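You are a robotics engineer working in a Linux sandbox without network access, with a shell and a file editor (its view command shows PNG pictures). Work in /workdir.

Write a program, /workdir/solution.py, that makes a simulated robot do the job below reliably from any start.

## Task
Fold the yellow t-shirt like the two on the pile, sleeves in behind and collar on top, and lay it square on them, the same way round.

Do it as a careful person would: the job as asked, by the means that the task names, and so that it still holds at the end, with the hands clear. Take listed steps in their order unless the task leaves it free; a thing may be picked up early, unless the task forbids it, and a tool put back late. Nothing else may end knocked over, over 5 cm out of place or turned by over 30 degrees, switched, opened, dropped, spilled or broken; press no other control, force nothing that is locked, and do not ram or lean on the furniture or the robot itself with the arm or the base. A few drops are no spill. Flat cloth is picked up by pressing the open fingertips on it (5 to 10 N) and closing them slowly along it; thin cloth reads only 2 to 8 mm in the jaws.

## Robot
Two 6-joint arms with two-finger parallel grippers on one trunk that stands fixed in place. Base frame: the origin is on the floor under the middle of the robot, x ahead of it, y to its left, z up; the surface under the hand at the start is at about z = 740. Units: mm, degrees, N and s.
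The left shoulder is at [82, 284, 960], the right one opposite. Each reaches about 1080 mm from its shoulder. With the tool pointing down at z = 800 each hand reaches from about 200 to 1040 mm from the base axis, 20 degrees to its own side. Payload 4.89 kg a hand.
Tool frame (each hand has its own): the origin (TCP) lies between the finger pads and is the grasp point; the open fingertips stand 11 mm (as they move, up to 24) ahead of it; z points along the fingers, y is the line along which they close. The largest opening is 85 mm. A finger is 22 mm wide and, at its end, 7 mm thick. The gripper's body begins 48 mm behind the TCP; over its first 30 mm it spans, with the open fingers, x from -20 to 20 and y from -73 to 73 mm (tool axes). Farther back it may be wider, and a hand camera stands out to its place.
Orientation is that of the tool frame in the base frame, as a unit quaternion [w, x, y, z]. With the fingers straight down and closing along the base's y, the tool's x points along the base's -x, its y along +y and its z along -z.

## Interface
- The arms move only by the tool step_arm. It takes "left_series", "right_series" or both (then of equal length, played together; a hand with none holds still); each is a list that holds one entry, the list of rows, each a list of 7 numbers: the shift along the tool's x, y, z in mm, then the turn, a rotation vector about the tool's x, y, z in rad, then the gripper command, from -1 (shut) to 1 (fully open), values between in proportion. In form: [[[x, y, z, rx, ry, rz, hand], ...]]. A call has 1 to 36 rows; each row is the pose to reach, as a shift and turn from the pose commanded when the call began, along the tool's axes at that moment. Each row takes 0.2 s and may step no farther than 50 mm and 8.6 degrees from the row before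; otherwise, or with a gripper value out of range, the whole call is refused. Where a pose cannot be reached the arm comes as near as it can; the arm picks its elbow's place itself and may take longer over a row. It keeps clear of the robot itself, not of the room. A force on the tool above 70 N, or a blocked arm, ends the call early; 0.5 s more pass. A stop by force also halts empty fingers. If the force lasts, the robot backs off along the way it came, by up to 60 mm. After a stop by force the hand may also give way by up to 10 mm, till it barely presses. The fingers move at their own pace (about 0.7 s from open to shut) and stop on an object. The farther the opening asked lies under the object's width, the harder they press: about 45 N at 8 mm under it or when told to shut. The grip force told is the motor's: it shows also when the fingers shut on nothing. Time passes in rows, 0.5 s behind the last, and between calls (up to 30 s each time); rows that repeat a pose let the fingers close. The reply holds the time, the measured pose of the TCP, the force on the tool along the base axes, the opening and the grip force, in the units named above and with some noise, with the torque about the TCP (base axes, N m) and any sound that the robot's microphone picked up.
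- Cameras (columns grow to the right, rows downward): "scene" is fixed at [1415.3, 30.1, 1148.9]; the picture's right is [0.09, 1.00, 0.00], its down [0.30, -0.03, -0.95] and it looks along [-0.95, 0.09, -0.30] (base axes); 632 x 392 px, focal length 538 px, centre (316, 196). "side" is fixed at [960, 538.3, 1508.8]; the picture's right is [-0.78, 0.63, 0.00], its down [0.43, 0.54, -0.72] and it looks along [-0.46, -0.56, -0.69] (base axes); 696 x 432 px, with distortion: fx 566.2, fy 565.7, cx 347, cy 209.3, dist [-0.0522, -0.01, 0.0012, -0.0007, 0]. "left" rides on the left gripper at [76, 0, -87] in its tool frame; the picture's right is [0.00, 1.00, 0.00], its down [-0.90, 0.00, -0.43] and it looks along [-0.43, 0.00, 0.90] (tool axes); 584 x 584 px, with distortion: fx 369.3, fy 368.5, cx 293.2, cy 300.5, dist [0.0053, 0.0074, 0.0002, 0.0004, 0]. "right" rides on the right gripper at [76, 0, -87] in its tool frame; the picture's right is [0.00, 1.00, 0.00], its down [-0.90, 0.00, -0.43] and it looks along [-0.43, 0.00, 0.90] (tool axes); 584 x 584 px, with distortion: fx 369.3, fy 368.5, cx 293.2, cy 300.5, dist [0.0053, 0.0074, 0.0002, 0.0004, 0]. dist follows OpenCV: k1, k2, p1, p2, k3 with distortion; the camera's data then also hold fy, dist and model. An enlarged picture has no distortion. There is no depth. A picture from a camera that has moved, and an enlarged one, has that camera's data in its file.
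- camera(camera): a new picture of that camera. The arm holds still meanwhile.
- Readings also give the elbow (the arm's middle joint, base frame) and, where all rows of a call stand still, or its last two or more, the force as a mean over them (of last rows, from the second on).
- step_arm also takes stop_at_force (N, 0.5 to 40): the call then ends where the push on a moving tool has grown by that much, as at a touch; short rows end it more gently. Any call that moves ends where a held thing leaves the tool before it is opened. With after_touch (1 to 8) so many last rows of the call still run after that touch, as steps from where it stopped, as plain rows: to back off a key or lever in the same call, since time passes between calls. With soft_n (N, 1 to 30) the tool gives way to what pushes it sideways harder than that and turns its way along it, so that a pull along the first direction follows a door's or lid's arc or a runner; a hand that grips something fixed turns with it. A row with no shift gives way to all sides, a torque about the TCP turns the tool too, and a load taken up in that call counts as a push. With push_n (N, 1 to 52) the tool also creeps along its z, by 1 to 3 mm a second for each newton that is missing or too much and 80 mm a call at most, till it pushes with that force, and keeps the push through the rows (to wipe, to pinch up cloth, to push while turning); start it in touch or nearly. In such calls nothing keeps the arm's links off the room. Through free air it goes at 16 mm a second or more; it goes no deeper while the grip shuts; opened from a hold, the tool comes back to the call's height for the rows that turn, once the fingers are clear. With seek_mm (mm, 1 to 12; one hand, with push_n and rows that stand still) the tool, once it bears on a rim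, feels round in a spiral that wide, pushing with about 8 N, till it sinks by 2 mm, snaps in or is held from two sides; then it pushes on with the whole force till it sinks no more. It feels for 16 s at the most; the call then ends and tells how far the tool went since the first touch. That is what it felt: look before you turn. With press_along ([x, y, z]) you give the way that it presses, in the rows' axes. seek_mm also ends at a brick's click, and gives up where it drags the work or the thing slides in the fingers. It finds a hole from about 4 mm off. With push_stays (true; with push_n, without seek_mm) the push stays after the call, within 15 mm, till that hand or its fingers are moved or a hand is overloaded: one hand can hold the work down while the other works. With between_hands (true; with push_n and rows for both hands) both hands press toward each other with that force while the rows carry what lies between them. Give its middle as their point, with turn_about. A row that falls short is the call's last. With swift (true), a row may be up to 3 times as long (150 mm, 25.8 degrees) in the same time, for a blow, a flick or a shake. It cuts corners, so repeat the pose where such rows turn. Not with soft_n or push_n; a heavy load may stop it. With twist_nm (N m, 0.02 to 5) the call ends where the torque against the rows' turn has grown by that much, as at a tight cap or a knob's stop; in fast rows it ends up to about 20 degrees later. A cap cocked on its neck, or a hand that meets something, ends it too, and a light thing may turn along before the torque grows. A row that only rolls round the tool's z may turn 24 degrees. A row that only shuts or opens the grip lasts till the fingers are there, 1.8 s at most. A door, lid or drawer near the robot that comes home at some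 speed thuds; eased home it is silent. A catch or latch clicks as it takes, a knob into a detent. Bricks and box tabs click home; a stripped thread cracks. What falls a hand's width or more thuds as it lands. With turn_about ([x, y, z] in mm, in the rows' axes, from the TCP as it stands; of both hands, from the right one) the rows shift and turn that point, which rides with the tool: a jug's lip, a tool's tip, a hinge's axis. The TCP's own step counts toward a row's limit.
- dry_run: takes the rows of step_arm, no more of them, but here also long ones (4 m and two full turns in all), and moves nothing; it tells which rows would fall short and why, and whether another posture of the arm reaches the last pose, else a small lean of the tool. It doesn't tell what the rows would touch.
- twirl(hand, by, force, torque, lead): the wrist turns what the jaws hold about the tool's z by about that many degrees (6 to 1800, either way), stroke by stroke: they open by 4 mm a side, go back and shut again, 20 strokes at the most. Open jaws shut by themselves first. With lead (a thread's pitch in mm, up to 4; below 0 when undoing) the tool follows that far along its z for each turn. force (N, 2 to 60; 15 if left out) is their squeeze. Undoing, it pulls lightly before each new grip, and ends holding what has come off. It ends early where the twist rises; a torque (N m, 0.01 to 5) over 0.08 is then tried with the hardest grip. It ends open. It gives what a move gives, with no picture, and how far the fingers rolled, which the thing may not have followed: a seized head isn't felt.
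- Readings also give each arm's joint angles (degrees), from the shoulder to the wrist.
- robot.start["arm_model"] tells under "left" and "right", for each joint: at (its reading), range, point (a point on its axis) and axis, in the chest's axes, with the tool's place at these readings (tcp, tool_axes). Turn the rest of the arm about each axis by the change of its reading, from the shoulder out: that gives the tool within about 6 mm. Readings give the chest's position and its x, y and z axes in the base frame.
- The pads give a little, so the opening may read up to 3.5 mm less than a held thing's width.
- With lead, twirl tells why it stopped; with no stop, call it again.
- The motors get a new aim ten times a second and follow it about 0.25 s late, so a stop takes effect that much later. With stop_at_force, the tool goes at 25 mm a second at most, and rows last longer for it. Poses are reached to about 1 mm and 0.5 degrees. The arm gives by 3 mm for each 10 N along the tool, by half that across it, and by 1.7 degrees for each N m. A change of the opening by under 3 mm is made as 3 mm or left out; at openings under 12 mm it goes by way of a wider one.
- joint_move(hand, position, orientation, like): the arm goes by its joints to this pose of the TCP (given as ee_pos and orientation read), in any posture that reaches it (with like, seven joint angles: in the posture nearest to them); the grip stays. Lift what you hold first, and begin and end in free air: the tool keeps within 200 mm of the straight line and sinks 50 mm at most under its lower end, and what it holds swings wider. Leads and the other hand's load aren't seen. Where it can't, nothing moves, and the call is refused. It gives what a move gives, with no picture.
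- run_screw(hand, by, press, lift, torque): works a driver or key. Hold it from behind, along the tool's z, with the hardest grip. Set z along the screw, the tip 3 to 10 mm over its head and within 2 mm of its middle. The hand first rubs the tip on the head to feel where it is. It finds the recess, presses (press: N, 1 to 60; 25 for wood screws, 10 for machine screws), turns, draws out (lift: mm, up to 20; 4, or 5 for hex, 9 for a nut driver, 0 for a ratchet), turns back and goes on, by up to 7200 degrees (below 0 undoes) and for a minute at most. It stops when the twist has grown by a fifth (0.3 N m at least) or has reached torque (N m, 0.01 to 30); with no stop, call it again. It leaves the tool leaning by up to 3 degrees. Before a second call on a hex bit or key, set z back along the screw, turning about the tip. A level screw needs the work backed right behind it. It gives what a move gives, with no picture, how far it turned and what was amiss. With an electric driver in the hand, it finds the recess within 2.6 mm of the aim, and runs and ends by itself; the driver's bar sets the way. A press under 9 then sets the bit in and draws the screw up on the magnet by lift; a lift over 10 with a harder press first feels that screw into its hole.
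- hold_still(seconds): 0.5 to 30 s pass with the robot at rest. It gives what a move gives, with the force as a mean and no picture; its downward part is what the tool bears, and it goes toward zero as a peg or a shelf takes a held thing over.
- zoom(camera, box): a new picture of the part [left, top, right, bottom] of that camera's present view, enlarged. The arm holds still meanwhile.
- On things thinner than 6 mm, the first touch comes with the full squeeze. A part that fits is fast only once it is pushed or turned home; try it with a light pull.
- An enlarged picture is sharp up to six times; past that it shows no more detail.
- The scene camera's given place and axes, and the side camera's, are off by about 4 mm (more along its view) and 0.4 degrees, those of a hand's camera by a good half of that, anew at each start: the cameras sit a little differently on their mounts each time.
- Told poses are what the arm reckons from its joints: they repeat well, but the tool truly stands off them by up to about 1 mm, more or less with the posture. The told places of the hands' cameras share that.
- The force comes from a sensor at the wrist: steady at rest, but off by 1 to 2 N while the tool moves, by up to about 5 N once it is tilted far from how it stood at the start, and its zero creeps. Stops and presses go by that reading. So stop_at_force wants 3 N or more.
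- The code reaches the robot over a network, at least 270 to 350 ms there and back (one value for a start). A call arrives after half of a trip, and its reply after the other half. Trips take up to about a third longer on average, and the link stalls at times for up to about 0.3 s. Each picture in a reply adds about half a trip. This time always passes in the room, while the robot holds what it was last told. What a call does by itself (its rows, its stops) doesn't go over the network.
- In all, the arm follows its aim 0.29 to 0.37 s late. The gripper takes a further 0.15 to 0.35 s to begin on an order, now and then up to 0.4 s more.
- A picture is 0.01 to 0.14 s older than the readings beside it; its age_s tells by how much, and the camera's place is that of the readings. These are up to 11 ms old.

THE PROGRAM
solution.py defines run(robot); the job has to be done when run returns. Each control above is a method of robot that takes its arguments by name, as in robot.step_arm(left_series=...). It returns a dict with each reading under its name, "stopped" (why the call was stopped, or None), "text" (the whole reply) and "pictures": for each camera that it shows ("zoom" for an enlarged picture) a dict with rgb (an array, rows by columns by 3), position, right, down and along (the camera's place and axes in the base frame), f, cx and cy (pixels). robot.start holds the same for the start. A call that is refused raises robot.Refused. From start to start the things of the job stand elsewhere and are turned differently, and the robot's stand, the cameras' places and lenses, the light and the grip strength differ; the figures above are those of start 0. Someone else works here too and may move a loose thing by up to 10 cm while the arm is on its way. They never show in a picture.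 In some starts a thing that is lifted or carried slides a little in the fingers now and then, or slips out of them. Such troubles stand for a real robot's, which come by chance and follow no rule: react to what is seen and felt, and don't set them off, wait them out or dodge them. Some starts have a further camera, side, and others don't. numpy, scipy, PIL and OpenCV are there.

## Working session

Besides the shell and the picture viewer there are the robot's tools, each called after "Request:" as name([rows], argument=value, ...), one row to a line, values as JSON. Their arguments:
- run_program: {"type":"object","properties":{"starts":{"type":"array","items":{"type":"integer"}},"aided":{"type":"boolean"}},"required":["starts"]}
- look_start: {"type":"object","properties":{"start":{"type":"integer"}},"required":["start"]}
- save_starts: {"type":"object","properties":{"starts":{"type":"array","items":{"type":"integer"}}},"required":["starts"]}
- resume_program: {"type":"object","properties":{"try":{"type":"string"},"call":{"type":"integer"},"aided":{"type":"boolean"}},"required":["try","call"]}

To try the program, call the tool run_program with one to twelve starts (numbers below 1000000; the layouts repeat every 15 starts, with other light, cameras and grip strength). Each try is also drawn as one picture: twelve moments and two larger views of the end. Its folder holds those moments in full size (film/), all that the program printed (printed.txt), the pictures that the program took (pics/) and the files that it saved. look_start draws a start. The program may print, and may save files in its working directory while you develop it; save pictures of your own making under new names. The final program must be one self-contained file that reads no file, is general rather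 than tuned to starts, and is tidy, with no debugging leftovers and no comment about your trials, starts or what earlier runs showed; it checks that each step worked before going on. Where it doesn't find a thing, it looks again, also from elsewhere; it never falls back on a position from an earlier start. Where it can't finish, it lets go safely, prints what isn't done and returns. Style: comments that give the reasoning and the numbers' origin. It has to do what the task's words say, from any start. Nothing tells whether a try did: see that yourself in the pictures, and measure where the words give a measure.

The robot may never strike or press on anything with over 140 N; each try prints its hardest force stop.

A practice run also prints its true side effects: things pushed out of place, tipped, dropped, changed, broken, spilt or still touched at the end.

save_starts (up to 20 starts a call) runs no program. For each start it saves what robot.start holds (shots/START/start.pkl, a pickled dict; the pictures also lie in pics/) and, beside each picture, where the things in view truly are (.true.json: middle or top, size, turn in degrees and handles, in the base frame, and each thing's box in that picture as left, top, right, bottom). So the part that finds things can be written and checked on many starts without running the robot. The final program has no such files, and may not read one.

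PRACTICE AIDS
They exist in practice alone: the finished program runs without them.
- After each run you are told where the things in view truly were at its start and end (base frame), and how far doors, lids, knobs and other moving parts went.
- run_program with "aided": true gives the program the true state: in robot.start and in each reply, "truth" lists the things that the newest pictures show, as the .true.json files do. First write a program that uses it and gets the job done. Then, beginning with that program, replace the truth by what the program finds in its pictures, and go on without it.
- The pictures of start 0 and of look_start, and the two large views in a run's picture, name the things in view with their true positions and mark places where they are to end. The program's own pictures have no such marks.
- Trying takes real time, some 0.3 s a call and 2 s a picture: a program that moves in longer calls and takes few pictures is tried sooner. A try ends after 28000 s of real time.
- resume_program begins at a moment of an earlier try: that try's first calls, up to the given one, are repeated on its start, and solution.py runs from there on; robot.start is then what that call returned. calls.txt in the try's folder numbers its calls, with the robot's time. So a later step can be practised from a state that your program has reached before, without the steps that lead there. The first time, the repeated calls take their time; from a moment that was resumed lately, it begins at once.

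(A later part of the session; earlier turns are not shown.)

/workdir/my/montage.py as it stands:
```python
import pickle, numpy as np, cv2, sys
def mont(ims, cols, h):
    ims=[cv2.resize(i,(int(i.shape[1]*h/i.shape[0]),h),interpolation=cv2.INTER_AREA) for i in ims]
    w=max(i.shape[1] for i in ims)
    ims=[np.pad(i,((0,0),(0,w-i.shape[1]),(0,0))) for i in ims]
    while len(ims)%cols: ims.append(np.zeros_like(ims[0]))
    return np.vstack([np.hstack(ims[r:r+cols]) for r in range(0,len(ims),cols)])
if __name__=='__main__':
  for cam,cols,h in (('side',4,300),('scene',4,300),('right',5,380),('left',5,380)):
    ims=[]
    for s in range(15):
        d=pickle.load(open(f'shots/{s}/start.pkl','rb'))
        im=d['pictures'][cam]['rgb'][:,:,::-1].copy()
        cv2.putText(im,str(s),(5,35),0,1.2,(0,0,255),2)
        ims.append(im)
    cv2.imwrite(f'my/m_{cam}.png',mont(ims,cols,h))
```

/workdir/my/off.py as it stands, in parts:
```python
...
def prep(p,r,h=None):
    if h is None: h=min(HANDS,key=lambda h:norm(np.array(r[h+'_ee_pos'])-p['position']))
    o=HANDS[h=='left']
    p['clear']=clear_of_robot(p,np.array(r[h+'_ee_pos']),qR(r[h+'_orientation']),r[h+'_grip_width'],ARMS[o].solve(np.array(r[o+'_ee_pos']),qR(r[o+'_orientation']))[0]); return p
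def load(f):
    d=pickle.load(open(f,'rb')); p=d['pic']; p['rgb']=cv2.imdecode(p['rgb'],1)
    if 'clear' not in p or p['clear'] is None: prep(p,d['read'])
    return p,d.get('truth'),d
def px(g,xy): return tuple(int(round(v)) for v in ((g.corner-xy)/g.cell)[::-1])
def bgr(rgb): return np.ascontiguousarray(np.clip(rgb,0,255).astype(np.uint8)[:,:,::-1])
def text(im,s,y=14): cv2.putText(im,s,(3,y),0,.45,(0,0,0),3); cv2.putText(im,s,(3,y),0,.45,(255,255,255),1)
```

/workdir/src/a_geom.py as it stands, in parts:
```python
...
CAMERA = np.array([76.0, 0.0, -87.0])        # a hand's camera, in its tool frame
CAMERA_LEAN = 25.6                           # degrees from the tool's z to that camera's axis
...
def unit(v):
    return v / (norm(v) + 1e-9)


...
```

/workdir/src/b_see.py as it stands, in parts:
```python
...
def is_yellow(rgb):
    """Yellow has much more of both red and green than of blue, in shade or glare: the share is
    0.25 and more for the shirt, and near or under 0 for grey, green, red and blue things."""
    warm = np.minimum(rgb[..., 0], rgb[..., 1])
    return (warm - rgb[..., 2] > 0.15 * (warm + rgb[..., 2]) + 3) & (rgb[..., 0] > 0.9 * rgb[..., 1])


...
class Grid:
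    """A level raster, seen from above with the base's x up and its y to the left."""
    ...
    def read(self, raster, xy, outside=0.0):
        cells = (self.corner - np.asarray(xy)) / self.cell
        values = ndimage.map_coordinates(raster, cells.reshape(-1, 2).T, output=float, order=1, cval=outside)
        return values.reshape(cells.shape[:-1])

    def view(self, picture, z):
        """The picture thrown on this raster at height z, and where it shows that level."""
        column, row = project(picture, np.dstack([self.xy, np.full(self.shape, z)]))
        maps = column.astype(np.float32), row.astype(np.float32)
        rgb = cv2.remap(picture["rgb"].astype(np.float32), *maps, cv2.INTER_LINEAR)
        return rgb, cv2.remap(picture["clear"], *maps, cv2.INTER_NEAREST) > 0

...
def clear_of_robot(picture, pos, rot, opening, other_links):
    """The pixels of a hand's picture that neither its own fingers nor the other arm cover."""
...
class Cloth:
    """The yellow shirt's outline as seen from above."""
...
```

```bash
cd /workdir; cat src/b_see.py; cat my/off.py; cat my/t1.py
```

```text
# ---------------------------------------------------------------- pictures

def project(picture, points):
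    """Pixel column and row of points in the base frame; far off the picture if out of view."""
    ray = points - picture["position"]
    depth = ray @ picture["along"]
    x, y = ray @ picture["right"] / np.maximum(depth, 1), ray @ picture["down"] / np.maximum(depth, 1)
    r2 = x * x + y * y
    if picture.get("dist") is not None:
        k1, k2, p1, p2, k3 = picture["dist"]
        gain = 1 + r2 * (k1 + r2 * (k2 + r2 * k3))
        x, y = (x * gain + 2 * p1 * x * y + p2 * (r2 + 2 * x * x),
                y * gain + p1 * (r2 + 2 * y * y) + 2 * p2 * x * y)
    column = np.where((depth < 1) | (r2 > 1.6), -1e4, picture["cx"] + picture["f"] * x)
    return column, picture["cy"] + picture.get("fy", picture["f"]) * y


def disc(radius):
    size = 2 * int(round(radius)) + 1
    return cv2.getStructuringElement(cv2.MORPH_ELLIPSE, (size, size))


def morph(mask, operation, radius):
    return cv2.morphologyEx(mask.astype(np.uint8), operation, disc(radius)) > 0


def largest(mask):
    labels, count = ndimage.label(mask)
    return labels == 1 + np.argmax(np.bincount(labels.ravel())[1:]) if count else mask


def is_yellow(rgb):
    """Yellow has much more of both red and green than of blue, in shade or glare: the share is
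    0.25 and more for the shirt, and near or under 0 for grey, green, red and blue things."""
    warm = np.minimum(rgb[..., 0], rgb[..., 1])
    return (warm - rgb[..., 2] > 0.15 * (warm + rgb[..., 2]) + 3) & (rgb[..., 0] > 0.9 * rgb[..., 1])


def tint(rgb):
    """Colour without brightness: red and blue against green, as logarithms."""
    logs = np.log(rgb + 12.0)
    return logs[..., [0, 2]] - logs[..., [1]]


class Grid:
    """A level raster, seen from above with the base's x up and its y to the left."""

    def __init__(self, centre, half, cell):
        self.cell = cell
        self.corner = np.asarray(centre[:2]) + half
        self.shape = tuple(np.ceil(2 * (half + np.zeros(2)) / cell).astype(int))
        self.xy = self.place(np.stack(np.indices(self.shape), -1))

    def place(self, cells):
        return self.corner - np.asarray(cells) * self.cell

    def read(self, raster, xy, outside=0.0):
        cells = (self.corner - np.asarray(xy)) / self.cell
        values = ndimage.map_coordinates(raster, cells.reshape(-1, 2).T, output=float, order=1, cval=outside)
        return values.reshape(cells.shape[:-1])

    def view(self, picture, z):
        """The picture thrown on this raster at height z, and where it shows that level."""
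        column, row = project(picture, np.dstack([self.xy, np.full(self.shape, z)]))
        maps = column.astype(np.float32), row.astype(np.float32)
        rgb = cv2.remap(picture["rgb"].astype(np.float32), *maps, cv2.INTER_LINEAR)
        return rgb, cv2.remap(picture["clear"], *maps, cv2.INTER_NEAREST) > 0

    def depth(self, mask):
        """Signed distance to the mask's edge in mm, above 0 inside."""
        inside, outside = (cv2.distanceTransform(np.pad(m, 1).astype(np.uint8), cv2.DIST_L2, 5)[1:-1, 1:-1]
                           for m in (mask, ~mask))
        outside = cv2.distanceTransform((~mask).astype(np.uint8), cv2.DIST_L2, 5)
        return self.cell * np.where(mask, inside - 0.5, 0.5 - outside)

    def outline(self, mask, step=2.0):
        """The mask's outer edge, anticlockwise from above, as points `step` mm apart."""
        found = cv2.findContours(mask.astype(np.uint8), cv2.RETR_EXTERNAL, cv2.CHAIN_APPROX_NONE)[0]
        line = self.place(max(found, key=len)[:, 0, ::-1])
        line = ndimage.gaussian_filter1d(line, 1.2, axis=0, mode="wrap")
        if np.sum(line[:, 0] * np.roll(line[:, 1], -1) - line[:, 1] * np.roll(line[:, 0], -1)) < 0:
            line = line[::-1]
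        line = np.vstack([line, line[:1]])
        run = np.r_[0, np.cumsum(norm(np.diff(line, axis=0)))]
        return np.stack([np.interp(np.arange(0, run[-1], step), run, line[:, k]) for k in (0, 1)], 1)


def clear_of_robot(picture, pos, rot, opening, other_links):
    """The pixels of a hand's picture that neither its own fingers nor the other arm cover."""
    clear = np.ones(picture["rgb"].shape[:2], np.uint8)
    half = opening / 2

    def blank(points):
        column, row = project({**picture, "dist": None}, points)
        pixels = np.stack([column, row], 1)[column > -9e3]
        if len(pixels) > 2:
            cv2.fillConvexPoly(clear, cv2.convexHull(pixels.astype(np.int32)), 0)

    # Each finger's pad and its links, and the palm, as boxes in the tool frame with 3 mm to spare.
    boxes = [((-22, 22), (-40, 40), (-75, -44))]
    for side in (-1, 1):
        boxes.append(((-14, 14), (side * (half - 3), side * (half + 13)), (-30, tip_ahead(opening) + 3)))
        boxes.append(((-17, 19), (side * (half - 12), side * (half + 34)), (-60, tip_ahead(opening) - 36)))
    for box in boxes:
        blank(pos + np.array(list(itertools.product(*box))) @ rot.T)
    ball = np.array([unit(vec(*v)) for v in itertools.product((-1, 0, 1), repeat=3)])
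    for start, end, radius in other_links.values():
        for first, second in itertools.pairwise(np.linspace(start, end, 6)):
            blank(np.vstack([first + ball * (radius + 25), second + ball * (radius + 25)]))
    return clear


def fit_line(points):
    """A point on the best line, its way (first point to last) and the points' RMS distance."""
    middle = points.mean(0)
    along = np.linalg.svd(points - middle, full_matrices=False)[2][0]
    along = along * np.sign(along @ (points[-1] - points[0]) + 1e-9)
    return middle, along, float(np.std((points - middle) @ left_of(along)))


def crossing(first, second):
    (p, u), (q, v) = first[:2], second[:2]
    return p + u * ((q - p) @ left_of(v)) / (u @ left_of(v))


class Frame:
    """A garment's own axes: u across it to the left, v along it towards the collar."""

    def __init__(self, origin, axis):
        self.origin, self.axis, self.across = np.asarray(origin, float), unit(axis), left_of(unit(axis))

    def at(self, u, v):
        return self.origin + np.multiply.outer(u, self.across) + np.multiply.outer(v, self.axis)

    def own(self, xy):
        return (xy - self.origin) @ self.across, (xy - self.origin) @ self.axis


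class Cloth:
    """The yellow shirt's outline as seen from above."""

    def __init__(self, grid, rgb, seen):
        self.grid, self.rgb, self.seen = grid, rgb, seen
        self.yellow = largest(morph(is_yellow(rgb) & seen, cv2.MORPH_OPEN, 1))
        self.mask = ndimage.binary_fill_holes(self.yellow)
        self.area = self.mask.sum() * grid.cell ** 2
        # Even a tight heap covers a hand's breadth squared.
        self.found = self.area > 100 ** 2
        if self.found:
            self.centre = grid.xy[self.mask].mean(0)
            self.edge = grid.outline(self.mask)
            self.depth = grid.depth(self.mask)
            rim = morph(self.mask, cv2.MORPH_DILATE, 2) & ~self.mask
            self.whole = (rim & ~seen).sum() < 10 and not (self.mask[[0, -1]].any() or self.mask[:, [0, -1]].any())

    def inside(self, xy):
        return self.grid.read(self.depth, xy, -99.0)

    def stretch(self, start, end):
        """The outline between two of its point numbers, going anticlockwise."""
        return self.edge[np.arange(start, start + (end - start) % len(self.edge) + 1) % len(self.edge)]

    def corners(self, arm=36.0, sharper=128.0):
        """Point numbers of the outline's outward corners, as measured over `arm` mm to each side."""
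        steps = int(arm / 2)
        before, after = self.edge - np.roll(self.edge, steps, 0), np.roll(self.edge, -steps, 0) - self.edge
        bend = np.degrees(np.arctan2(before[:, 0] * after[:, 1] - before[:, 1] * after[:, 0], dot(before, after)))
        peak = bend == ndimage.maximum_filter1d(bend, 2 * steps + 1, mode="wrap")
        return np.flatnonzero(peak & (bend > 180 - sharper))

    def reach(self, start, direction):
        """How far the cloth goes from a point along a direction; 0 if there is none that way."""
        run = np.arange(0, 600.0)
        on = np.flatnonzero(self.inside(start + np.outer(run, direction)) > 0)
        return float(run[on[-1]]) if len(on) else 0.0

    def print_area(self):
        """Square mm of print that show: the front has one, redder than the cloth but as bright."""
        red, green = (cv2.GaussianBlur(self.rgb[..., k], (0, 0), 1.5) for k in (0, 1))
        core = self.depth > 4
        share = green / (red + 1)
        spot = core & (share < np.median(share[core]) - 0.11) & (red > 0.88 * np.median(red[core]))
        return largest(morph(spot, cv2.MORPH_OPEN, 2)).sum() * self.grid.cell ** 2


class Hem:
    """A straight edge between two square corners, with the side seams that run up from them."""

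    def __init__(self, cloth, start, end):
        edge = cloth.stretch(start, end)
        self.line = fit_line(edge[8:-8])
        # The outline runs anticlockwise: down the left seam, along the hem and up the right seam.
        self.seams = {1: fit_line(cloth.stretch(start - 75, start - 10)[::-1]),
                      -1: fit_line(cloth.stretch(end + 10, end + 75))}
        self.corner = {1: edge[0], -1: edge[-1]}
        axis = unit(self.seams[1][1] + self.seams[-1][1])
        self.frame = Frame((edge[0] + edge[-1]) / 2, axis)
        self.width = (self.seams[1][0] - self.seams[-1][0]) @ self.frame.across
        splay = abs(wrap(bearing(self.seams[1][1]) - bearing(self.seams[-1][1])))
        skew = abs(wrap(bearing(axis) - bearing(left_of(self.line[1]))))
        crooked = self.line[2] + self.seams[1][2] + self.seams[-1][2]
        # About 1 for a shirt that lies open, and over 3 for the chance edges of a heap.
        self.fault = splay / 15 + skew / 15 + crooked / 7


def find_hem(cloth, least, most):
    """The best pair of corners between `least` and `most` mm apart that looks like a hem."""
    hems = []
    for start, end in itertools.permutations(cloth.corners(), 2):
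        chord = norm(cloth.edge[start] - cloth.edge[end])
        if least < chord < most and 2 * len(cloth.stretch(start, end)) < 1.25 * chord:
            hems.append(Hem(cloth, start, end))
    return sorted(hems, key=lambda hem: hem.fault)

import pickle,glob,sys,json
exec(open('/workdir/src/a_geom.py').read()); exec(open('/workdir/src/b_see.py').read())
sys.path.insert(0,'/workdir/my'); from montage import mont
ST=pickle.load(open('/workdir/shots/0/start.pkl','rb'))
ARMS={h:Arm(ST['arm_model'][h],np.array(ST['chest position'])) for h in HANDS}
def qR(q): return Rotation.from_quat(np.roll(q,-1)).as_matrix()
def prep(p,r,h=None):
    if h is None: h=min(HANDS,key=lambda h:norm(np.array(r[h+'_ee_pos'])-p['position']))
    o=HANDS[h=='left']
    p['clear']=clear_of_robot(p,np.array(r[h+'_ee_pos']),qR(r[h+'_orientation']),r[h+'_grip_width'],ARMS[o].solve(np.array(r[o+'_ee_pos']),qR(r[o+'_orientation']))[0]); return p
def load(f):
    d=pickle.load(open(f,'rb')); p=d['pic']; p['rgb']=cv2.imdecode(p['rgb'],1)
    if 'clear' not in p or p['clear'] is None: prep(p,d['read'])
    return p,d.get('truth'),d
def px(g,xy): return tuple(int(round(v)) for v in ((g.corner-xy)/g.cell)[::-1])
def bgr(rgb): return np.ascontiguousarray(np.clip(rgb,0,255).astype(np.uint8)[:,:,::-1])
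def text(im,s,y=14): cv2.putText(im,s,(3,y),0,.45,(0,0,0),3); cv2.putText(im,s,(3,y),0,.45,(255,255,255),1)
exec(open('/workdir/my/off.py').read())
ims=[]
fs=[f for s in (0,5,11,15,17,25,29) for f in sorted(glob.glob(f'runs/005_start{s}/p*lay*.pkl'))]+[f for s in (0,10,11,14) for f in sorted(glob.glob(f'runs/005_start{s}/p05*.pkl'))]
for f in fs:
    p,t,_=load(f); g=Grid(t['centre'],320,2.); rgb,seen=g.view(p,744); c=Cloth(g,rgb,seen); im=bgr(rgb*(0.5+0.5*seen[...,None]))
    for q in c.edge[::2]: im[px(g,q)[::-1]]=(255,0,0)
    for i in c.corners(): cv2.circle(im,px(g,c.edge[i]),3,(0,0,255),1)
    hs=find_hem(c,230,380)
    if hs: cv2.line(im,px(g,hs[0].corner[1]),px(g,hs[0].corner[-1]),(255,0,255),1); cv2.line(im,px(g,hs[0].frame.origin),px(g,hs[0].frame.at(0,400)),(255,0,255),1)
    text(im,f[14:-4]+f' A={c.area/1000:.0f} pr={c.print_area():.0f} {c.whole}'); text(im,' '.join(f'{h.fault:.1f}/{h.width:.0f}' for h in hs),30); ims.append(im)
cv2.imwrite('my/v.png',mont(ims,6,320))
```

```bash
cd /workdir; cat my/core1.py; cat my/e3.py; cat my/ids.py my/sheet.py my/lg.py
```

```text
import time, pickle, json
import numpy as np, cv2
from scipy.spatial.transform import Rotation as Rot
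A=lambda *a: np.array(a[0] if len(a)==1 else a,float)
HANDS=('left','right')
LOG=open('log.txt','a',buffering=1)
def log(*a): print(*a,file=LOG)
def quat_R(q): return Rot.from_quat([q[1],q[2],q[3],q[0]]).as_matrix()
DOWN=np.diag([-1.,1,-1])
def rz(d): return Rot.from_euler('z',d,degrees=True).as_matrix()
def ry(d): return Rot.from_euler('y',d,degrees=True).as_matrix()
def rx(d): return Rot.from_euler('x',d,degrees=True).as_matrix()
def down(yaw=0,pitch=0): return rz(yaw)@ry(pitch)@DOWN
def unit(v): return v/np.linalg.norm(v)
def tip(w): return -32.8+np.sqrt(57**2-(w/2-6)**2)
def P(xy,z): return A(xy[0],xy[1],z)
def project(p,X):
    d=X-p['position']
    z=d@p['along']; x=d@p['right']/z; y=d@p['down']/z
    r2=x*x+y*y
    if p.get('dist') is not None:
        k1,k2,p1,p2,k3=p['dist']
        g=1+k1*r2+k2*r2**2+k3*r2**3
        x,y=x*g+2*p1*x*y+p2*(r2+2*x*x), y*g+p1*(r2+2*y*y)+2*p2*x*y
    u=p['cx']+p['f']*x; v=p['cy']+p.get('fy',p['f'])*y
    return np.where((z<1)|(r2>1.6),-1e4,u),v
def ortho(p,c,half=320,res=1.,z=743):
    t=np.arange(half,-half,-res)
    X,Y=np.meshgrid(c[0]+t,c[1]+t,indexing='ij')
    u,v=project(p,np.stack([X,Y,np.full_like(X,z)],-1))
    return cv2.remap(p['rgb'],u.astype('f4'),v.astype('f4'),cv2.INTER_CUBIC)
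class Bot:
    def __init__(s,robot):
        s.r=robot; s.last=robot.start; s.cmd={}; s.w={}; s.n=0; s.y=None; s.note(robot.start)
        for h in HANDS:
            s.sync(h); w=s.last[h+'_grip_width']; s.w[h]=0. if w<12 else min(85.,w)
    def note(s,r):
        for t in r.get('truth',[]) or []:
            if 'yellow' in t['name']: s.y=t
            if 'red' in t['name']: s.pile=t
    def pos(s,h): return A(s.last[h+'_ee_pos'])
    def rot(s,h): return quat_R(s.last[h+'_orientation'])
    def sync(s,h): s.cmd[h]=(s.pos(h),s.rot(h))
    def paths(s,ways,v,w=8.):
        """ways: {hand:[(p,R,width[,rows]),...]}; hands reach their k-th waypoint together"""
        cur={h:(*s.cmd[h],s.w[h]) for h in ways}; out={h:[] for h in ways}
        for k in range(max(len(x) for x in ways.values())):
            seg={}; n=1
            for h in ways:
                q,Q,g,m=(list(ways[h][k])+[None]*4)[:4] if k<len(ways[h]) else [None]*4
                p,R,g0=cur[h]
                q=p if q is None else A(q); Q=R if Q is None else Q; g=g0 if g is None else g
                rv=Rot.from_matrix(R.T@Q).as_rotvec()
                n=max(n,m or 1,int(np.ceil(max(np.linalg.norm(q-p)/v,np.degrees(np.linalg.norm(rv))/w))))
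                seg[h]=(p,R,q,rv,g); cur[h]=(q,Q,g)
            for h,(p,R,q,rv,g) in seg.items():
                out[h]+=[(p+(q-p)*i/n,R@Rot.from_rotvec(rv*i/n).as_matrix(),g) for i in range(1,n+1)]
        return out
    def play(s,paths,**kw):
        n=max(len(p) for p in paths.values())
        for i in range(0,n,36):
            args={}
            for h,pa in paths.items():
                p0,R0=s.cmd[h]
                args[h+'_series']=[[[*map(float,R0.T@(p-p0)),*map(float,Rot.from_matrix(R0.T@R).as_rotvec()),float(g/42.5-1)] for p,R,g in pa[i:i+36]]]
            t0=time.time()
            s.last=s.r.step_arm(**args,**kw)
            msg=f"t={s.last['t']:.1f} real={time.time()-t0:.0f} rows={len(pa[i:i+36])}"
            for h,pa in paths.items():
                p,R,g=pa[i:i+36][-1]; s.w[h]=g; s.cmd[h]=(p,R)
                F=A(s.last[h+'_contact_force'])
                if s.last['stopped'] or 'push_n' in kw or np.linalg.norm(s.pos(h)-p)>2+.4*np.linalg.norm(F): s.sync(h)
                msg+=f" | {h[0]} {s.pos(h).round(1).tolist()} err {(s.pos(h)-p).round(1).tolist()} F={F.tolist()} w={s.last[h+'_grip_width']}"
            log(msg,(s.last['stopped'] or '')[:70])
            if s.last['stopped']: break
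        return s.last
    def go(s,v=48,left=None,right=None,wr=8.,**kw):
        return s.play(s.paths({h:x for h,x in (('left',left),('right',right)) if x},v,wr),**kw)
    def pic(s,c,tag='',centre=None):
        r=s.r.camera(camera=c); s.last=r; s.note(r)
        p=r['pictures'][c]
        if s.y: log('pic',c,tag,{k:s.y[k] for k in('own_corners','neck','top_z','lies_open')})
        if tag:
            s.n+=1
            pickle.dump({'pic':{**p,'rgb':cv2.imencode('.png',p['rgb'])[1]},'truth':s.y,'read':{k:v for k,v in r.items() if k not in('pictures','truth')}},open(f'p{s.n:02d}_{tag}.pkl','wb'))
            if centre is not None: cv2.imwrite(f'o{s.n:02d}_{tag}.jpg',ortho(p,centre)[:,:,::-1])
        return p
def pinch_rows(xy,R,w0,z0,press=2.,step=9.,settle=1):
    """waypoints: come down open, close following the fingertip arc"""
    zt=R[:,2]; at=lambda w,dz:P(xy,z0+dz)-zt*tip(w)
    out=[(at(w0,45),R,w0),(at(w0,12),R,w0),(at(w0,-press),R,w0)]+[(at(w0,-press-.05*(k+1)),R,w0) for k in range(settle)]
    ws=np.linspace(w0,0,int(np.ceil(w0/step))+1)[1:]
    for k,w in enumerate(ws): out.append((at(max(w,12),-press-.06*(k%2)),R,w))
    out.append((at(12,-press+.1),R,0))
    return out
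EDGE={0:(80,255),2:(-70,215),5:(30,200),10:(20,200),11:(30,205),14:(40,205)}
VAR={0:('across','toward'),15:('along','away'),2:('across','away'),17:('along','toward'),5:('across','toward'),20:('along','away'),
     10:('across','away'),25:('along','toward'),11:('across','toward'),14:('along','away'),29:('across','away')}
def look(b,c,tag):
    b.go(left=[(A(330,480,1150),down(0),85)],right=[(A(c[0]-60,c[1],1270),down(0,14),85)])
    b.pic('right',tag,c)
def run(robot):
    b=Bot(robot); sid=start_id(robot); log('start',sid)
    if sid==6:
        b.go(left=[(A(520,100,1150),down(0))],right=[(A(520,-550,1150),down(0))])
        for h,sg in(('left',1),('right',-1)):
            p=b.pos(h)
            for yaw,pit in((-90*sg,-50),(-140*sg,-60),(-140*sg,-100)):
                b.go(**{h:[(p,down(yaw,pit))]}); b.pic(h,'room')
            b.go(**{h:[(p,down(-90*sg,-50)),(p,down(0,0))]})
        for w in(85,70,55,40,25,0):
            b.go(right=[(A(480,-420+130*0,800),down(0),w)] if 0 else [(A(380,-300,790),down(0),w),(A(380,-300,748+tip(w)),down(0),w)])
            b.go(right=[(A(380,-300,735+tip(w)),None)],stop_at_force=4,v=5)
            r=robot.hold_still(seconds=.6); log('touch',w,r['right_ee_pos'],r['right_contact_force'],r['right_grip_width']); b.last=r
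        b.go(right=[(A(380,-300,900),down(0),85)])
        return
    grip,lay=VAR[sid]; ye,xe=EDGE[sid%15]
    b.go(left=[(A(450,250,1280),down(0,15))],right=[(A(450,-400,1280),down(0,15))])
    b.pic('left','survey');b.pic('right','survey')
    b.go(left=[(A(500,250,1280),down(0,-15))],right=[(A(500,-400,1280),down(0,-15))])
    b.pic('left','survey');b.pic('right','survey')
    y=b.y; oc=A(y['own_corners']); c=A(y['centre'])
    b.go(left=[(A(c[0]-150,c[1]+120,1080),down(-20,0))],right=[(A(c[0]-150,c[1]-170,1080),down(20,0))])
    b.pic('left','heap',c);b.pic('right','heap',c)
    sl=sorted([oc[2],oc[3]],key=lambda p:-p[1])
    far=c+(c-(sl[0]+sl[1])/2)*3
    ways={}
    for h,p in zip(HANDS,sl):
        d=unit((far-p)[:2]); yaw=np.degrees(np.arctan2(d[1],d[0]))
        if h=='right': yaw+=5
        if grip=='across':
            ways[h]=pinch_rows(p[:2]+d*22,down(yaw),64,741,2.,11)
        else:
            ways[h]=pinch_rows(p[:2]+d*14,down(yaw+(-90 if h=='left' else 90)),44,741,2.,8)
        ways[h]=[(ways[h][0][0]+A(0,0,80),ways[h][0][1],ways[h][0][2])]+ways[h]
    b.go(**ways)
    yc=ye-290; x0=xe+20; x1=b.pile['centre'][0]-150
    W=lambda h,x,w,z,R=None,g=None:(A(x,yc+(w/2 if h=='left' else -w/2),z),R,g)
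    both=lambda f,**kw:b.go(**{h:f(h) for h in HANDS},**kw)
    sg={'left':1,'right':-1}
    Rs=lambda h:down(-60*sg[h]) if grip=='across' else down(0)
    xs=x1+20 if lay=='toward' else x0+0
    both(lambda h:[(b.pos(h)+A(0,0,260),None),W(h,(xs+650)/2,300,1090,Rs(h)),W(h,xs,390,1090)])
    both(lambda h:[W(h,xs,560,1090)],stop_at_force=3,v=10)
    w=b.pos('left')[1]-b.pos('right')[1]-6
    b.pic('scene','hang')
    d=-1 if lay=='toward' else 1
    xf=x0+70 if lay=='toward' else x1-70
    both(lambda h:[W(h,xs+d*30,w,1010),W(h,xf-d*30,w,790),W(h,xf,w,772),W(h,xf,w,772,None,40),W(h,xf,w+20,860,None,40)],v=40)
    cc=A((x0+x1)/2,yc)
    look(b,cc,'lay1')
    oc=A(b.y['own_corners']); hem=sorted([oc[0],oc[1]],key=lambda p:-p[1]); neck=A(b.y['neck'])
    e=unit((hem[0]-hem[1])[:2]); a=A(-e[1],e[0]); a*=np.sign(a@(neck-hem[0])[:2])
    yaw=np.degrees(np.arctan2(e[1],e[0]))-90
    w0={0:44,2:36,5:44,10:36,11:44,14:52}[sid%15]
    def f(h):
        p=hem[h=='right'][:2]-sg[h]*e*16+a*(w0/2-10)
        r=pinch_rows(p,down(yaw-90*sg[h]),w0,741,2.,8)
        return [(r[0][0]+A(0,0,90),r[0][1],w0)]+r
    both(f)
    w=np.linalg.norm(b.pos('left')-b.pos('right'))
    xh=(b.pos('left')[0]+b.pos('right')[0])/2
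    both(lambda h:[W(h,xh+a[0]*120,w,950,down(-90*sg[h])),W(h,x0,w,1170)])
    both(lambda h:[W(h,x0,w+80,1170)],stop_at_force=3,v=10)
    w=b.pos('left')[1]-b.pos('right')[1]-6
    b.pic('scene','hang2')
    xf=x1-10
    Rl=lambda h:ry(30)@down(-90*sg[h])
    both(lambda h:[W(h,x0+30,w,1090),W(h,xf-40,w,800,Rl(h)),W(h,xf,w,770),W(h,xf,w,770,None,30),W(h,xf+25,w,800,None,30),W(h,xf+25,w,880,None,30)],v=40)
    look(b,cc,'lay2')
    r=robot.zoom(camera='right',box=[120,20,470,370])
IDS={(194, -682, 1248): 3, (1381, -96, 1231): 23, (85, -535, 1249): 8, (1059, -552, 1165): 5, (1228, 354, 1199): 17, (162, -598, 1175): 35, (1334, 44, 1121): 26, (1336, 264, 1064): 27, (870, 245, 1254): 21, (1377, -179, 1247): 9, (1383, 50, 1131): 2, (281, 712, 1113): 11, (995, -627, 1101): 25, (1101, 765, 1135): 13, (1091, 105, 1088): 6, (1017, -532, 1098): 14, (1139, 412, 1224): 19, (261, -570, 1210): 29, (832, -596, 1243): 30, (986, 449, 1255): 24, (1236, -306, 1090): 41, (1194, 822, 1065): 7, (1415, 30, 1149): 0, (1195, 727, 1152): 22, (1393, 270, 1111): 20, (136, 516, 1138): 10, (1131, -783, 1095): 18, (1284, 366, 1115): 15, (228, -693, 1156): 32, (1388, -144, 1146): 12, (910, -969, 1224): 16, (1094, 472, 1102): 4, (1091, -514, 1109): 40, (1338, -501, 1052): 1, (1191, -169, 1106): 28}
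def start_id(robot):
    p=robot.start['pictures']['scene']['position']
    return min(IDS.items(),key=lambda kv:np.linalg.norm(A(kv[0])-p))[1]
import cv2,numpy as np,glob,sys,re
sys.path.insert(0,'/workdir/my')
from montage import mont
def sheet(run,pat,cols,h,starts=None,out='/workdir/my/v.png'):
    ims=[]
    ds=sorted(glob.glob(f'/workdir/runs/{run}_start*'),key=lambda d:int(d.split('start')[-1]))
    for d in ds:
        s=int(d.split('start')[-1])
        if starts and s not in starts: continue
        fs=sorted(sum([glob.glob(f'{d}/**/{p}',recursive=True) for p in pat.split(',')],[]))
        for f in fs:
            im=cv2.imread(f); im=cv2.resize(im,(int(im.shape[1]*h/im.shape[0]),h),interpolation=cv2.INTER_AREA)
            cv2.putText(im,f"{s} {f.split('/')[-1][:-4]}",(4,16),0,.55,(0,0,0),3);cv2.putText(im,f"{s} {f.split('/')[-1][:-4]}",(4,16),0,.55,(255,255,255),1); ims.append(im)
    cv2.imwrite(out,mont(ims,cols,h))
if __name__=='__main__':
    a=sys.argv; sheet(a[1],a[2],int(a[3]),int(a[4]),[int(x) for x in a[5].split(',')] if len(a)>5 and a[5] else None,*(a[6:7]))
import sys,re
run=sys.argv[1]; t0=float(sys.argv[3]) if len(sys.argv)>3 else 0; t1=float(sys.argv[4]) if len(sys.argv)>4 else 1e9
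for s in sys.argv[2].split(','):
    print('==',s); t=0
    for l in open(f'/workdir/runs/{run}_start{s}/log.txt'):
        m=re.match(r't=([\d.]+)',l)
        if m: t=float(m.group(1))
        if t<t0 or t>t1: continue
        l=re.sub(r'-?\d+\.\d+',lambda m:(str(round(float(m.group()))) if abs(float(m.group()))>20 else m.group()),l)
        l=l.replace(', ',',').replace('the force on the tool','F').replace("'",'').replace('stopped in row','STOP')
        print(l.rstrip()[:230])
```

```bash
cd /workdir; python3 - <<'E'
import pickle
d=pickle.load(open('runs/005_start0/'+sorted(__import__('os').listdir('runs/005_start0'))[-3],'rb')) if 0 else None
import glob
f=sorted(glob.glob('runs/005_start0/p*.pkl'))
print(f)
d=pickle.load(open(f[-1],'rb')); print(d['read']); print({k:v for k,v in d['pic'].items() if k!='rgb'}); print(d['truth'])
E
```

```text
['runs/005_start0/p01_survey.pkl', 'runs/005_start0/p02_survey.pkl', 'runs/005_start0/p03_survey.pkl', 'runs/005_start0/p04_survey.pkl', 'runs/005_start0/p05_heap.pkl', 'runs/005_start0/p06_heap.pkl', 'runs/005_start0/p07_hang.pkl', 'runs/005_start0/p08_lay1.pkl', 'runs/005_start0/p09_hang2.pkl', 'runs/005_start0/p10_lay2.pkl']
{'stopped': None, 'text': 'taken', 'taken': ''}
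{'position': array([ 369.4, -211. , 1372.4]), 'right': array([-8.e-04,  1.e+00,  2.e-03]), 'down': array([9.791e-01, 3.000e-04, 2.037e-01]), 'along': array([ 0.2037,  0.0021, -0.9791]), 'f': 369.3, 'cx': 293.2, 'cy': 300.5, 'fy': 368.5, 'dist': array([0.0053, 0.0074, 0.0002, 0.0004, 0.    ]), 'model': 'radial', 'age_s': 0.018}
{'name': 'yellow t-shirt', 'centre': [477.0, -223.0, 746.0], 'corners': [[345.0, -43.0, 746.0], [330.0, -396.0, 754.0], [687.0, -365.0, 752.0], [687.0, -57.0, 747.0]], 'top_z': 777.0, 'own_corners': [[687.0, -57.0, 747.0], [678.0, -356.0, 742.0], [390.0, -421.0, 747.0], [399.0, -47.0, 745.0]], 'lies_open': 0.85, 'neck': [296.0, -217.0, 742.0]}
```

View /workdir/start0/pics/000_side.png

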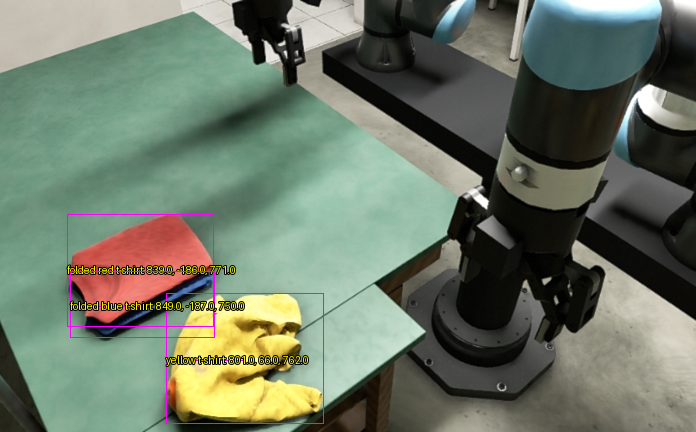

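```bash
cd /workdir; python3 - <<'E'
s=open('my/off.py').read()
s=s.replace("""    if 'clear' not in p or p['clear'] is None: prep(p,d['read'])
""","""    if p.get('clear') is None:
        if 'left_ee_pos' in d.get('read',{}): prep(p,d['read'])
        else:
            L=np.radians(CAMERA_LEAN); y=p['right']; z=np.cos(L)*p['along']-np.sin(L)*p['down']; z=unit(z); x=np.cross(y,z); R=np.stack([x,y,z],1)
            p['clear']=clear_of_robot(p,p['position']-R@CAMERA,R,85,{})
    elif p['clear'].ndim==1: p['clear']=cv2.imdecode(p['clear'],0)
""")
open('my/off.py','w').write(s)
E
rm -f my/v.png; python3 my/t1.py
```

```text
(no output)
```

View /workdir/my/v.png

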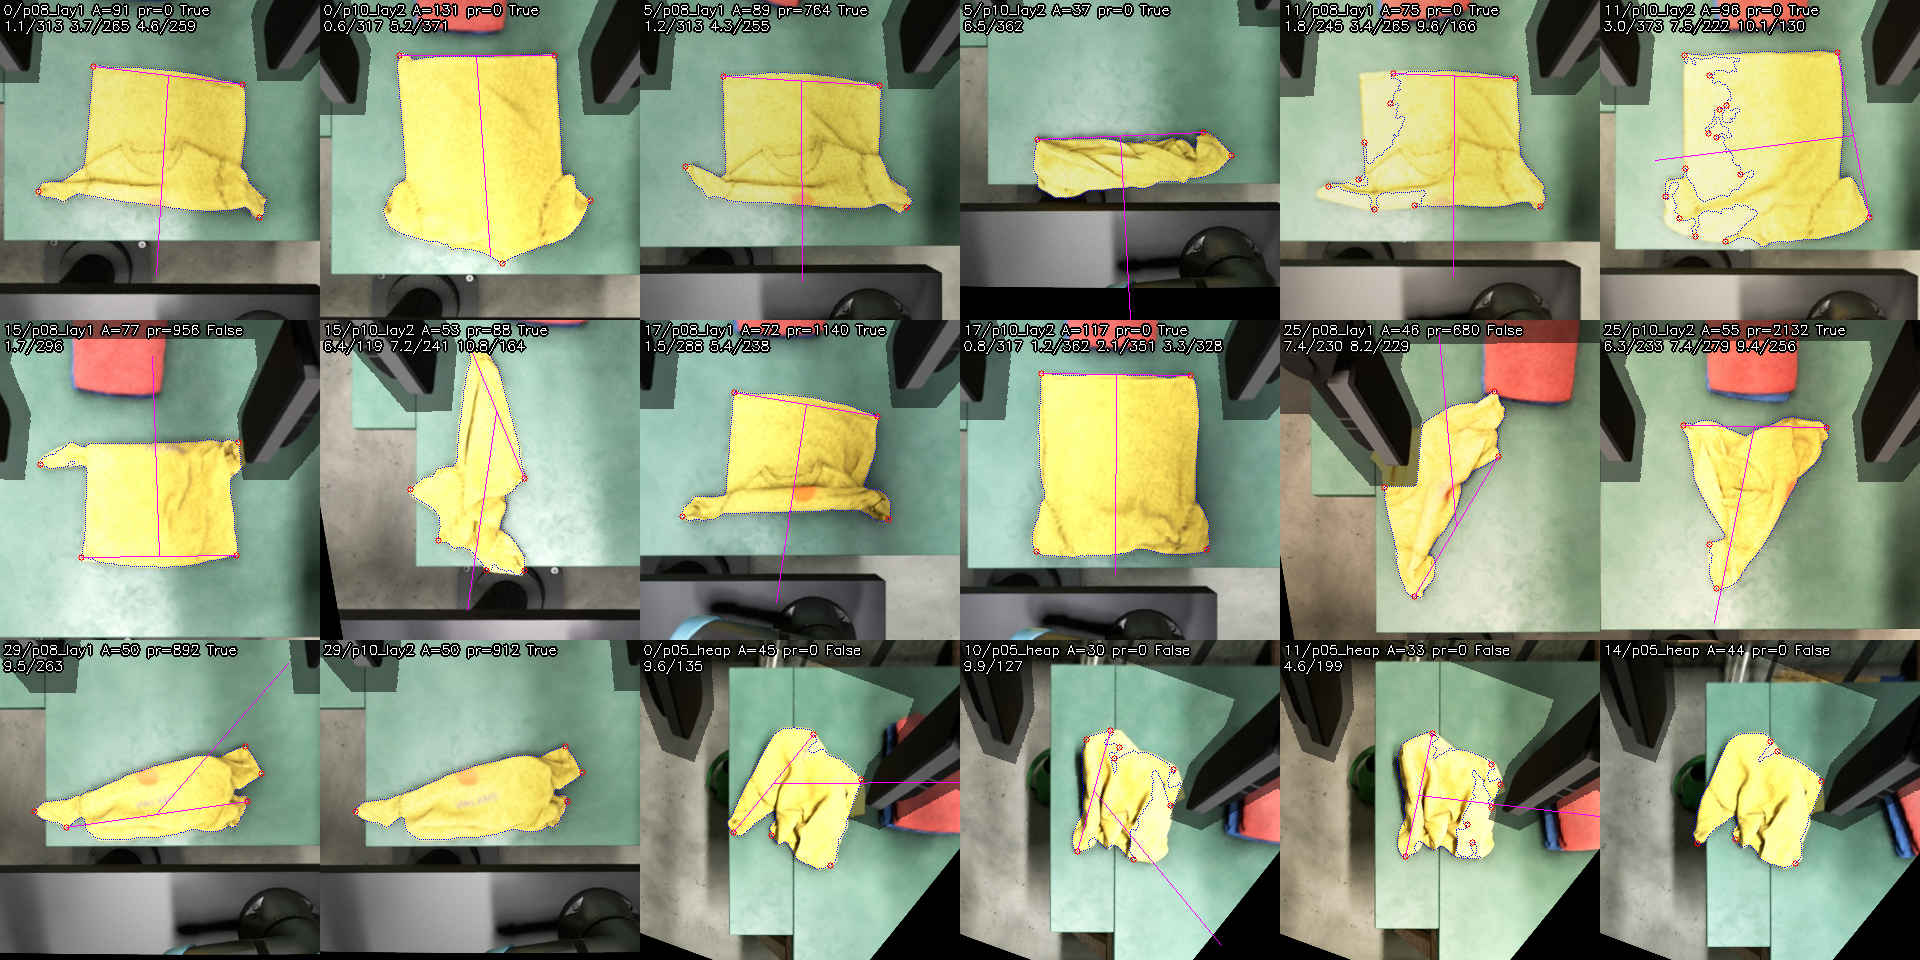

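```bash
cd /workdir; cat > my/t2.py <<'E'
exec(open('/workdir/my/off.py').read())
import matplotlib; matplotlib.use('Agg'); import matplotlib.pyplot as plt
fs=[glob.glob(f'runs/005_start{s}/p*{t}.pkl')[0] for s,t in((11,'lay2'),(10,'05_heap'),(0,'lay2'),(25,'lay2'),(15,'lay1'),(17,'lay2'))]
fig,ax=plt.subplots(3,6,figsize=(20,10))
for k,f in enumerate(fs):
    p,t,_=load(f); g=Grid(t['centre'],320,2.); rgb,seen=g.view(p,744)
    ax[0,k].imshow(rgb/255)
    w=np.minimum(rgb[...,0],rgb[...,1]); a=(w-rgb[...,2])/(w+rgb[...,2]+1)
    ax[1,k].imshow(a,vmin=-.1,vmax=.4,cmap='nipy_spectral')
    ax[2,k].scatter((rgb[...,0]-rgb[...,2])[seen][::3],rgb[...,0][seen][::3],c=rgb[seen][::3]/255,s=1); ax[2,k].grid()
plt.tight_layout(); plt.savefig('my/v.png',dpi=80)
E
python3 my/t2.py
```

```text
Traceback (most recent call last):
  File "/workdir/my/t2.py", line 2, in <module>
    import matplotlib; matplotlib.use('Agg'); import matplotlib.pyplot as plt
    ^^^^^^^^^^^^^^^^^
ModuleNotFoundError: No module named 'matplotlib'
```

View /workdir/my/v.png

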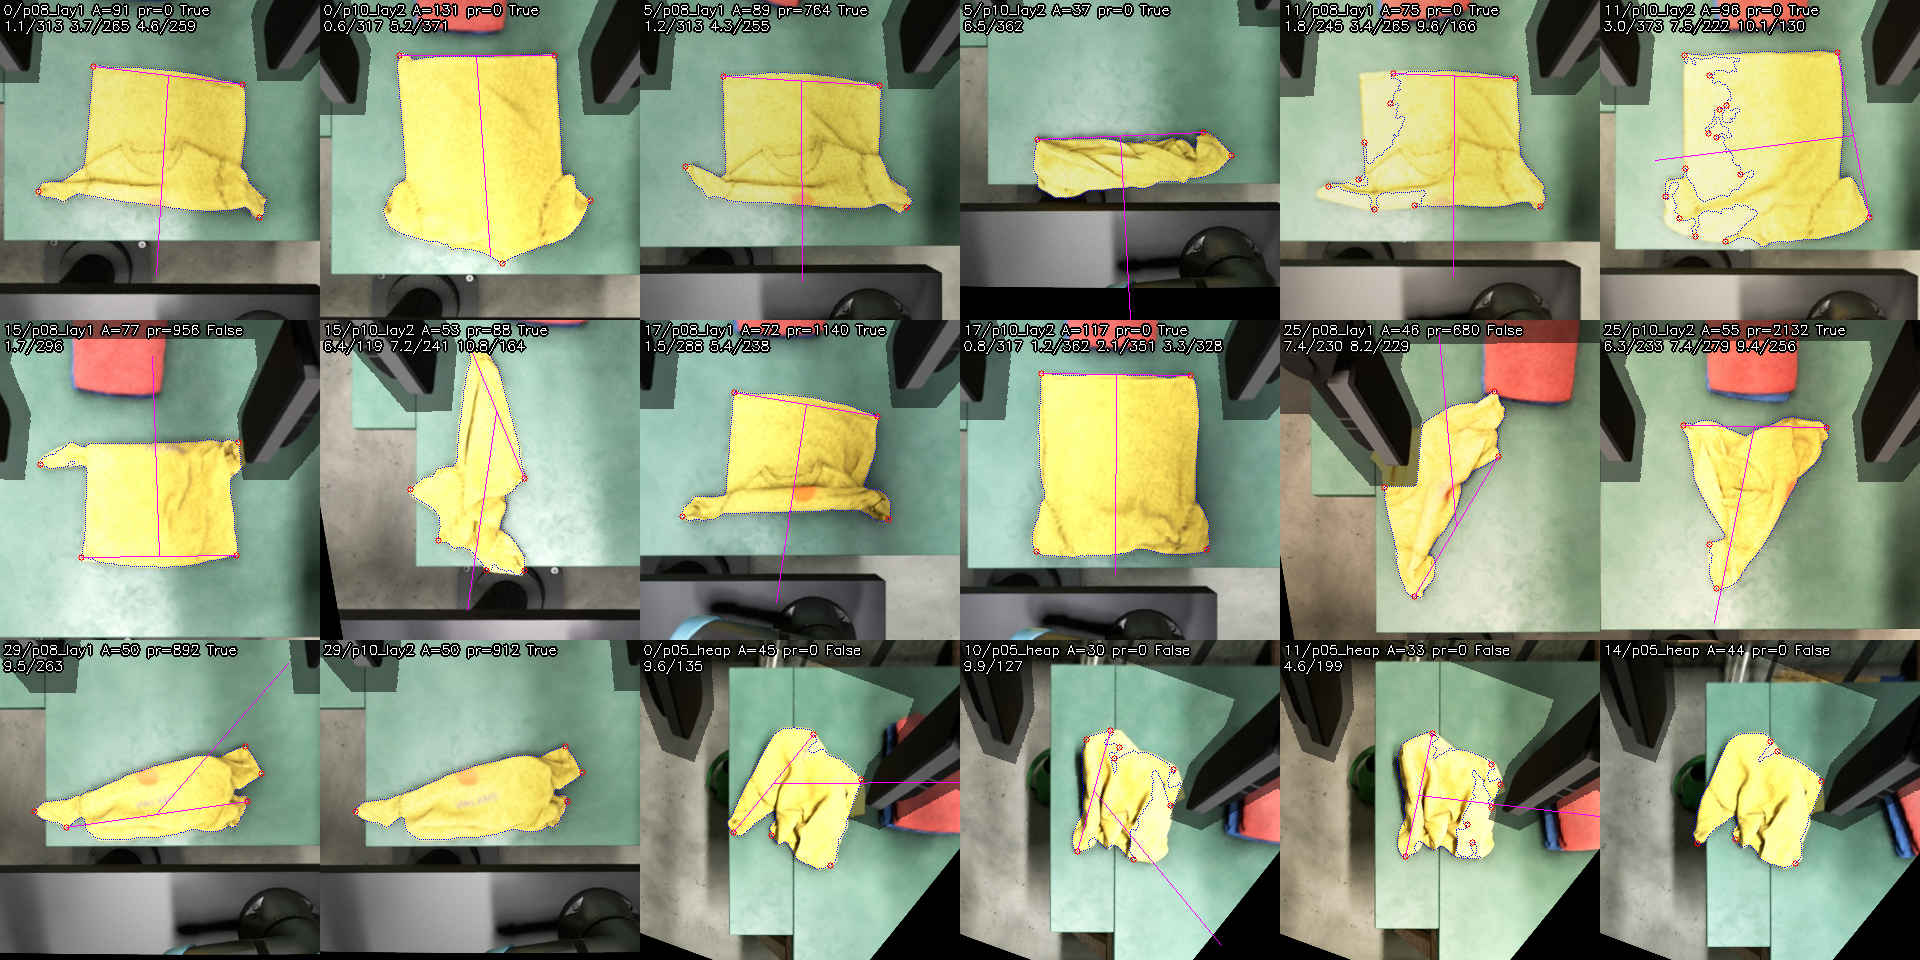

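```bash
cd /workdir; cat > my/t2.py <<'E'
exec(open('/workdir/my/off.py').read())
fs=[glob.glob(f'runs/005_start{s}/p*{t}.pkl')[0] for s,t in((11,'lay2'),(10,'05_heap'),(11,'05_heap'),(0,'lay2'),(25,'lay2'),(15,'lay1'))]
for k,f in enumerate(fs):
    p,t,_=load(f); g=Grid(t['centre'],320,2.); rgb,seen=g.view(p,744)
    print(f); r=160 if 'heap' not in f else 180
    print(' '.join('%d,%d,%d'%tuple(v) for v in rgb[r,30:300:9]))
E
python3 my/t2.py
```

```text
runs/005_start11/p10_lay2.pkl
190,215,186 188,215,185 190,215,187 204,225,198 203,224,198 202,223,196 237,234,157 248,245,190 247,245,191 245,243,191 245,244,183 245,243,184 243,241,163 244,241,167 243,239,169 243,240,159 244,239,147 243,232,113 236,212,85 233,210,83 242,228,103 239,221,95 241,226,99 239,224,99 135,164,132 146,177,143 157,187,154 153,186,153 156,189,156 136,167,134
runs/005_start10/p05_heap.pkl
148,148,133 157,156,143 170,168,154 186,185,172 130,130,117 36,39,27 36,38,26 155,200,178 161,202,181 162,204,186 223,203,96 254,254,166 255,252,170 250,227,100 251,253,165 254,247,120 80,51,1 254,254,194 253,253,187 254,255,207 254,255,206 128,170,148 129,173,149 123,164,143 107,149,126 90,123,106 17,28,24 60,92,149 63,13,6 229,103,94
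runs/005_start11/p05_heap.pkl
147,137,113 159,148,124 175,163,138 194,183,159 182,171,148 46,44,28 44,42,26 41,40,23 168,198,166 171,199,167 138,169,138 117,93,26 255,254,170 251,226,111 254,253,155 254,254,175 255,241,107 254,254,184 253,253,183 255,254,195 254,255,203 135,165,130 138,170,134 124,158,122 110,140,109 80,105,80 2,10,18 26,39,63 212,82,67 229,104,89
runs/005_start0/p10_lay2.pkl
164,203,179 162,200,180 165,202,182 165,203,182 162,200,178 163,196,177 211,215,145 255,255,145 254,253,139 253,253,153 254,253,138 254,254,134 255,254,130 255,253,128 253,255,134 255,255,131 252,245,116 254,241,110 252,232,100 247,222,93 254,233,99 246,220,91 244,215,86 254,229,98 105,137,116 120,156,134 134,172,150 132,172,148 131,173,151 135,175,152
runs/005_start25/p10_lay2.pkl
180,202,169 188,209,176 188,208,177 186,204,173 186,208,175 189,208,177 187,204,173 176,185,142 254,254,185 251,253,171 254,233,101 254,242,109 254,223,96 252,245,118 252,241,116 254,242,112 248,210,86 254,229,95 254,188,76 106,125,97 112,133,102 128,152,119 137,162,128 147,170,135 149,176,141 157,183,147 158,185,148 152,180,145 131,160,125 116,138,108
runs/005_start15/p08_lay1.pkl
178,216,197 184,218,201 176,214,194 172,210,192 181,215,198 178,212,193 170,195,173 253,254,166 255,255,179 254,254,155 254,254,147 252,253,133 253,252,136 254,254,133 250,247,119 254,246,114 250,229,97 254,233,104 244,210,90 253,226,94 254,237,106 254,248,121 255,251,132 115,149,133 135,173,154 144,184,164 143,183,163 140,185,163 136,178,157 127,164,146
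```

```bash
cd /workdir; python3 - <<'E'
s=open('src/b_see.py').read()
a=s.index('def is_yellow'); b=s.index('def tint')
s=s[:a]+'''def is_yellow(rgb):
    """Yellow has much more of both red and green than of blue. Grey things in warm light come up
    to 25 levels; glare leaves the shirt only 45, but is brighter than they are."""
    warm = np.minimum(rgb[..., 0], rgb[..., 1])
    least = np.interp(warm, (0, 120, 215, 245), (5, 36, 40, 28))
    return (warm - rgb[..., 2] > least) & (rgb[..., 0] > 0.93 * rgb[..., 1])


'''+s[b:]
s=s.replace('''        inside, outside = (cv2.distanceTransform(np.pad(m, 1).astype(np.uint8), cv2.DIST_L2, 5)[1:-1, 1:-1]
                           for m in (mask, ~mask))
''','''        inside = cv2.distanceTransform(np.pad(mask, 1).astype(np.uint8), cv2.DIST_L2, 5)[1:-1, 1:-1]
''')
open('src/b_see.py','w').write(s)
E
cat > my/t3.py <<'E'
exec(open('/workdir/my/off.py').read())
ims=[]
for s in (0,2,5,10,11,14):
  for tag in('05','06'):
    f=glob.glob(f'runs/005_start{s}/p{tag}*.pkl')[0]
    p,t,_=load(f); g=Grid(t['centre'],200,1.); rgb,seen=g.view(p,750); c=Cloth(g,rgb,seen); im=bgr(rgb*(0.5+0.5*seen[...,None]))
    for q in c.edge[::2]: im[px(g,q)[::-1]]=(255,0,0)
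    for k,q in enumerate(t['own_corners']): cv2.circle(im,px(g,np.array(q[:2])),3,(0,0,255) if k>1 else (255,0,255),-1)
    cv2.circle(im,px(g,np.array(t['neck'][:2])),3,(0,128,0),-1)
    text(im,f[14:-4]+f' {(p["position"]-t["centre"]).round()}'); ims.append(im)
cv2.imwrite('my/v.png',mont(ims,4,400))
E
rm -f my/v.png; python3 my/t3.py
```

```text
(no output)
```

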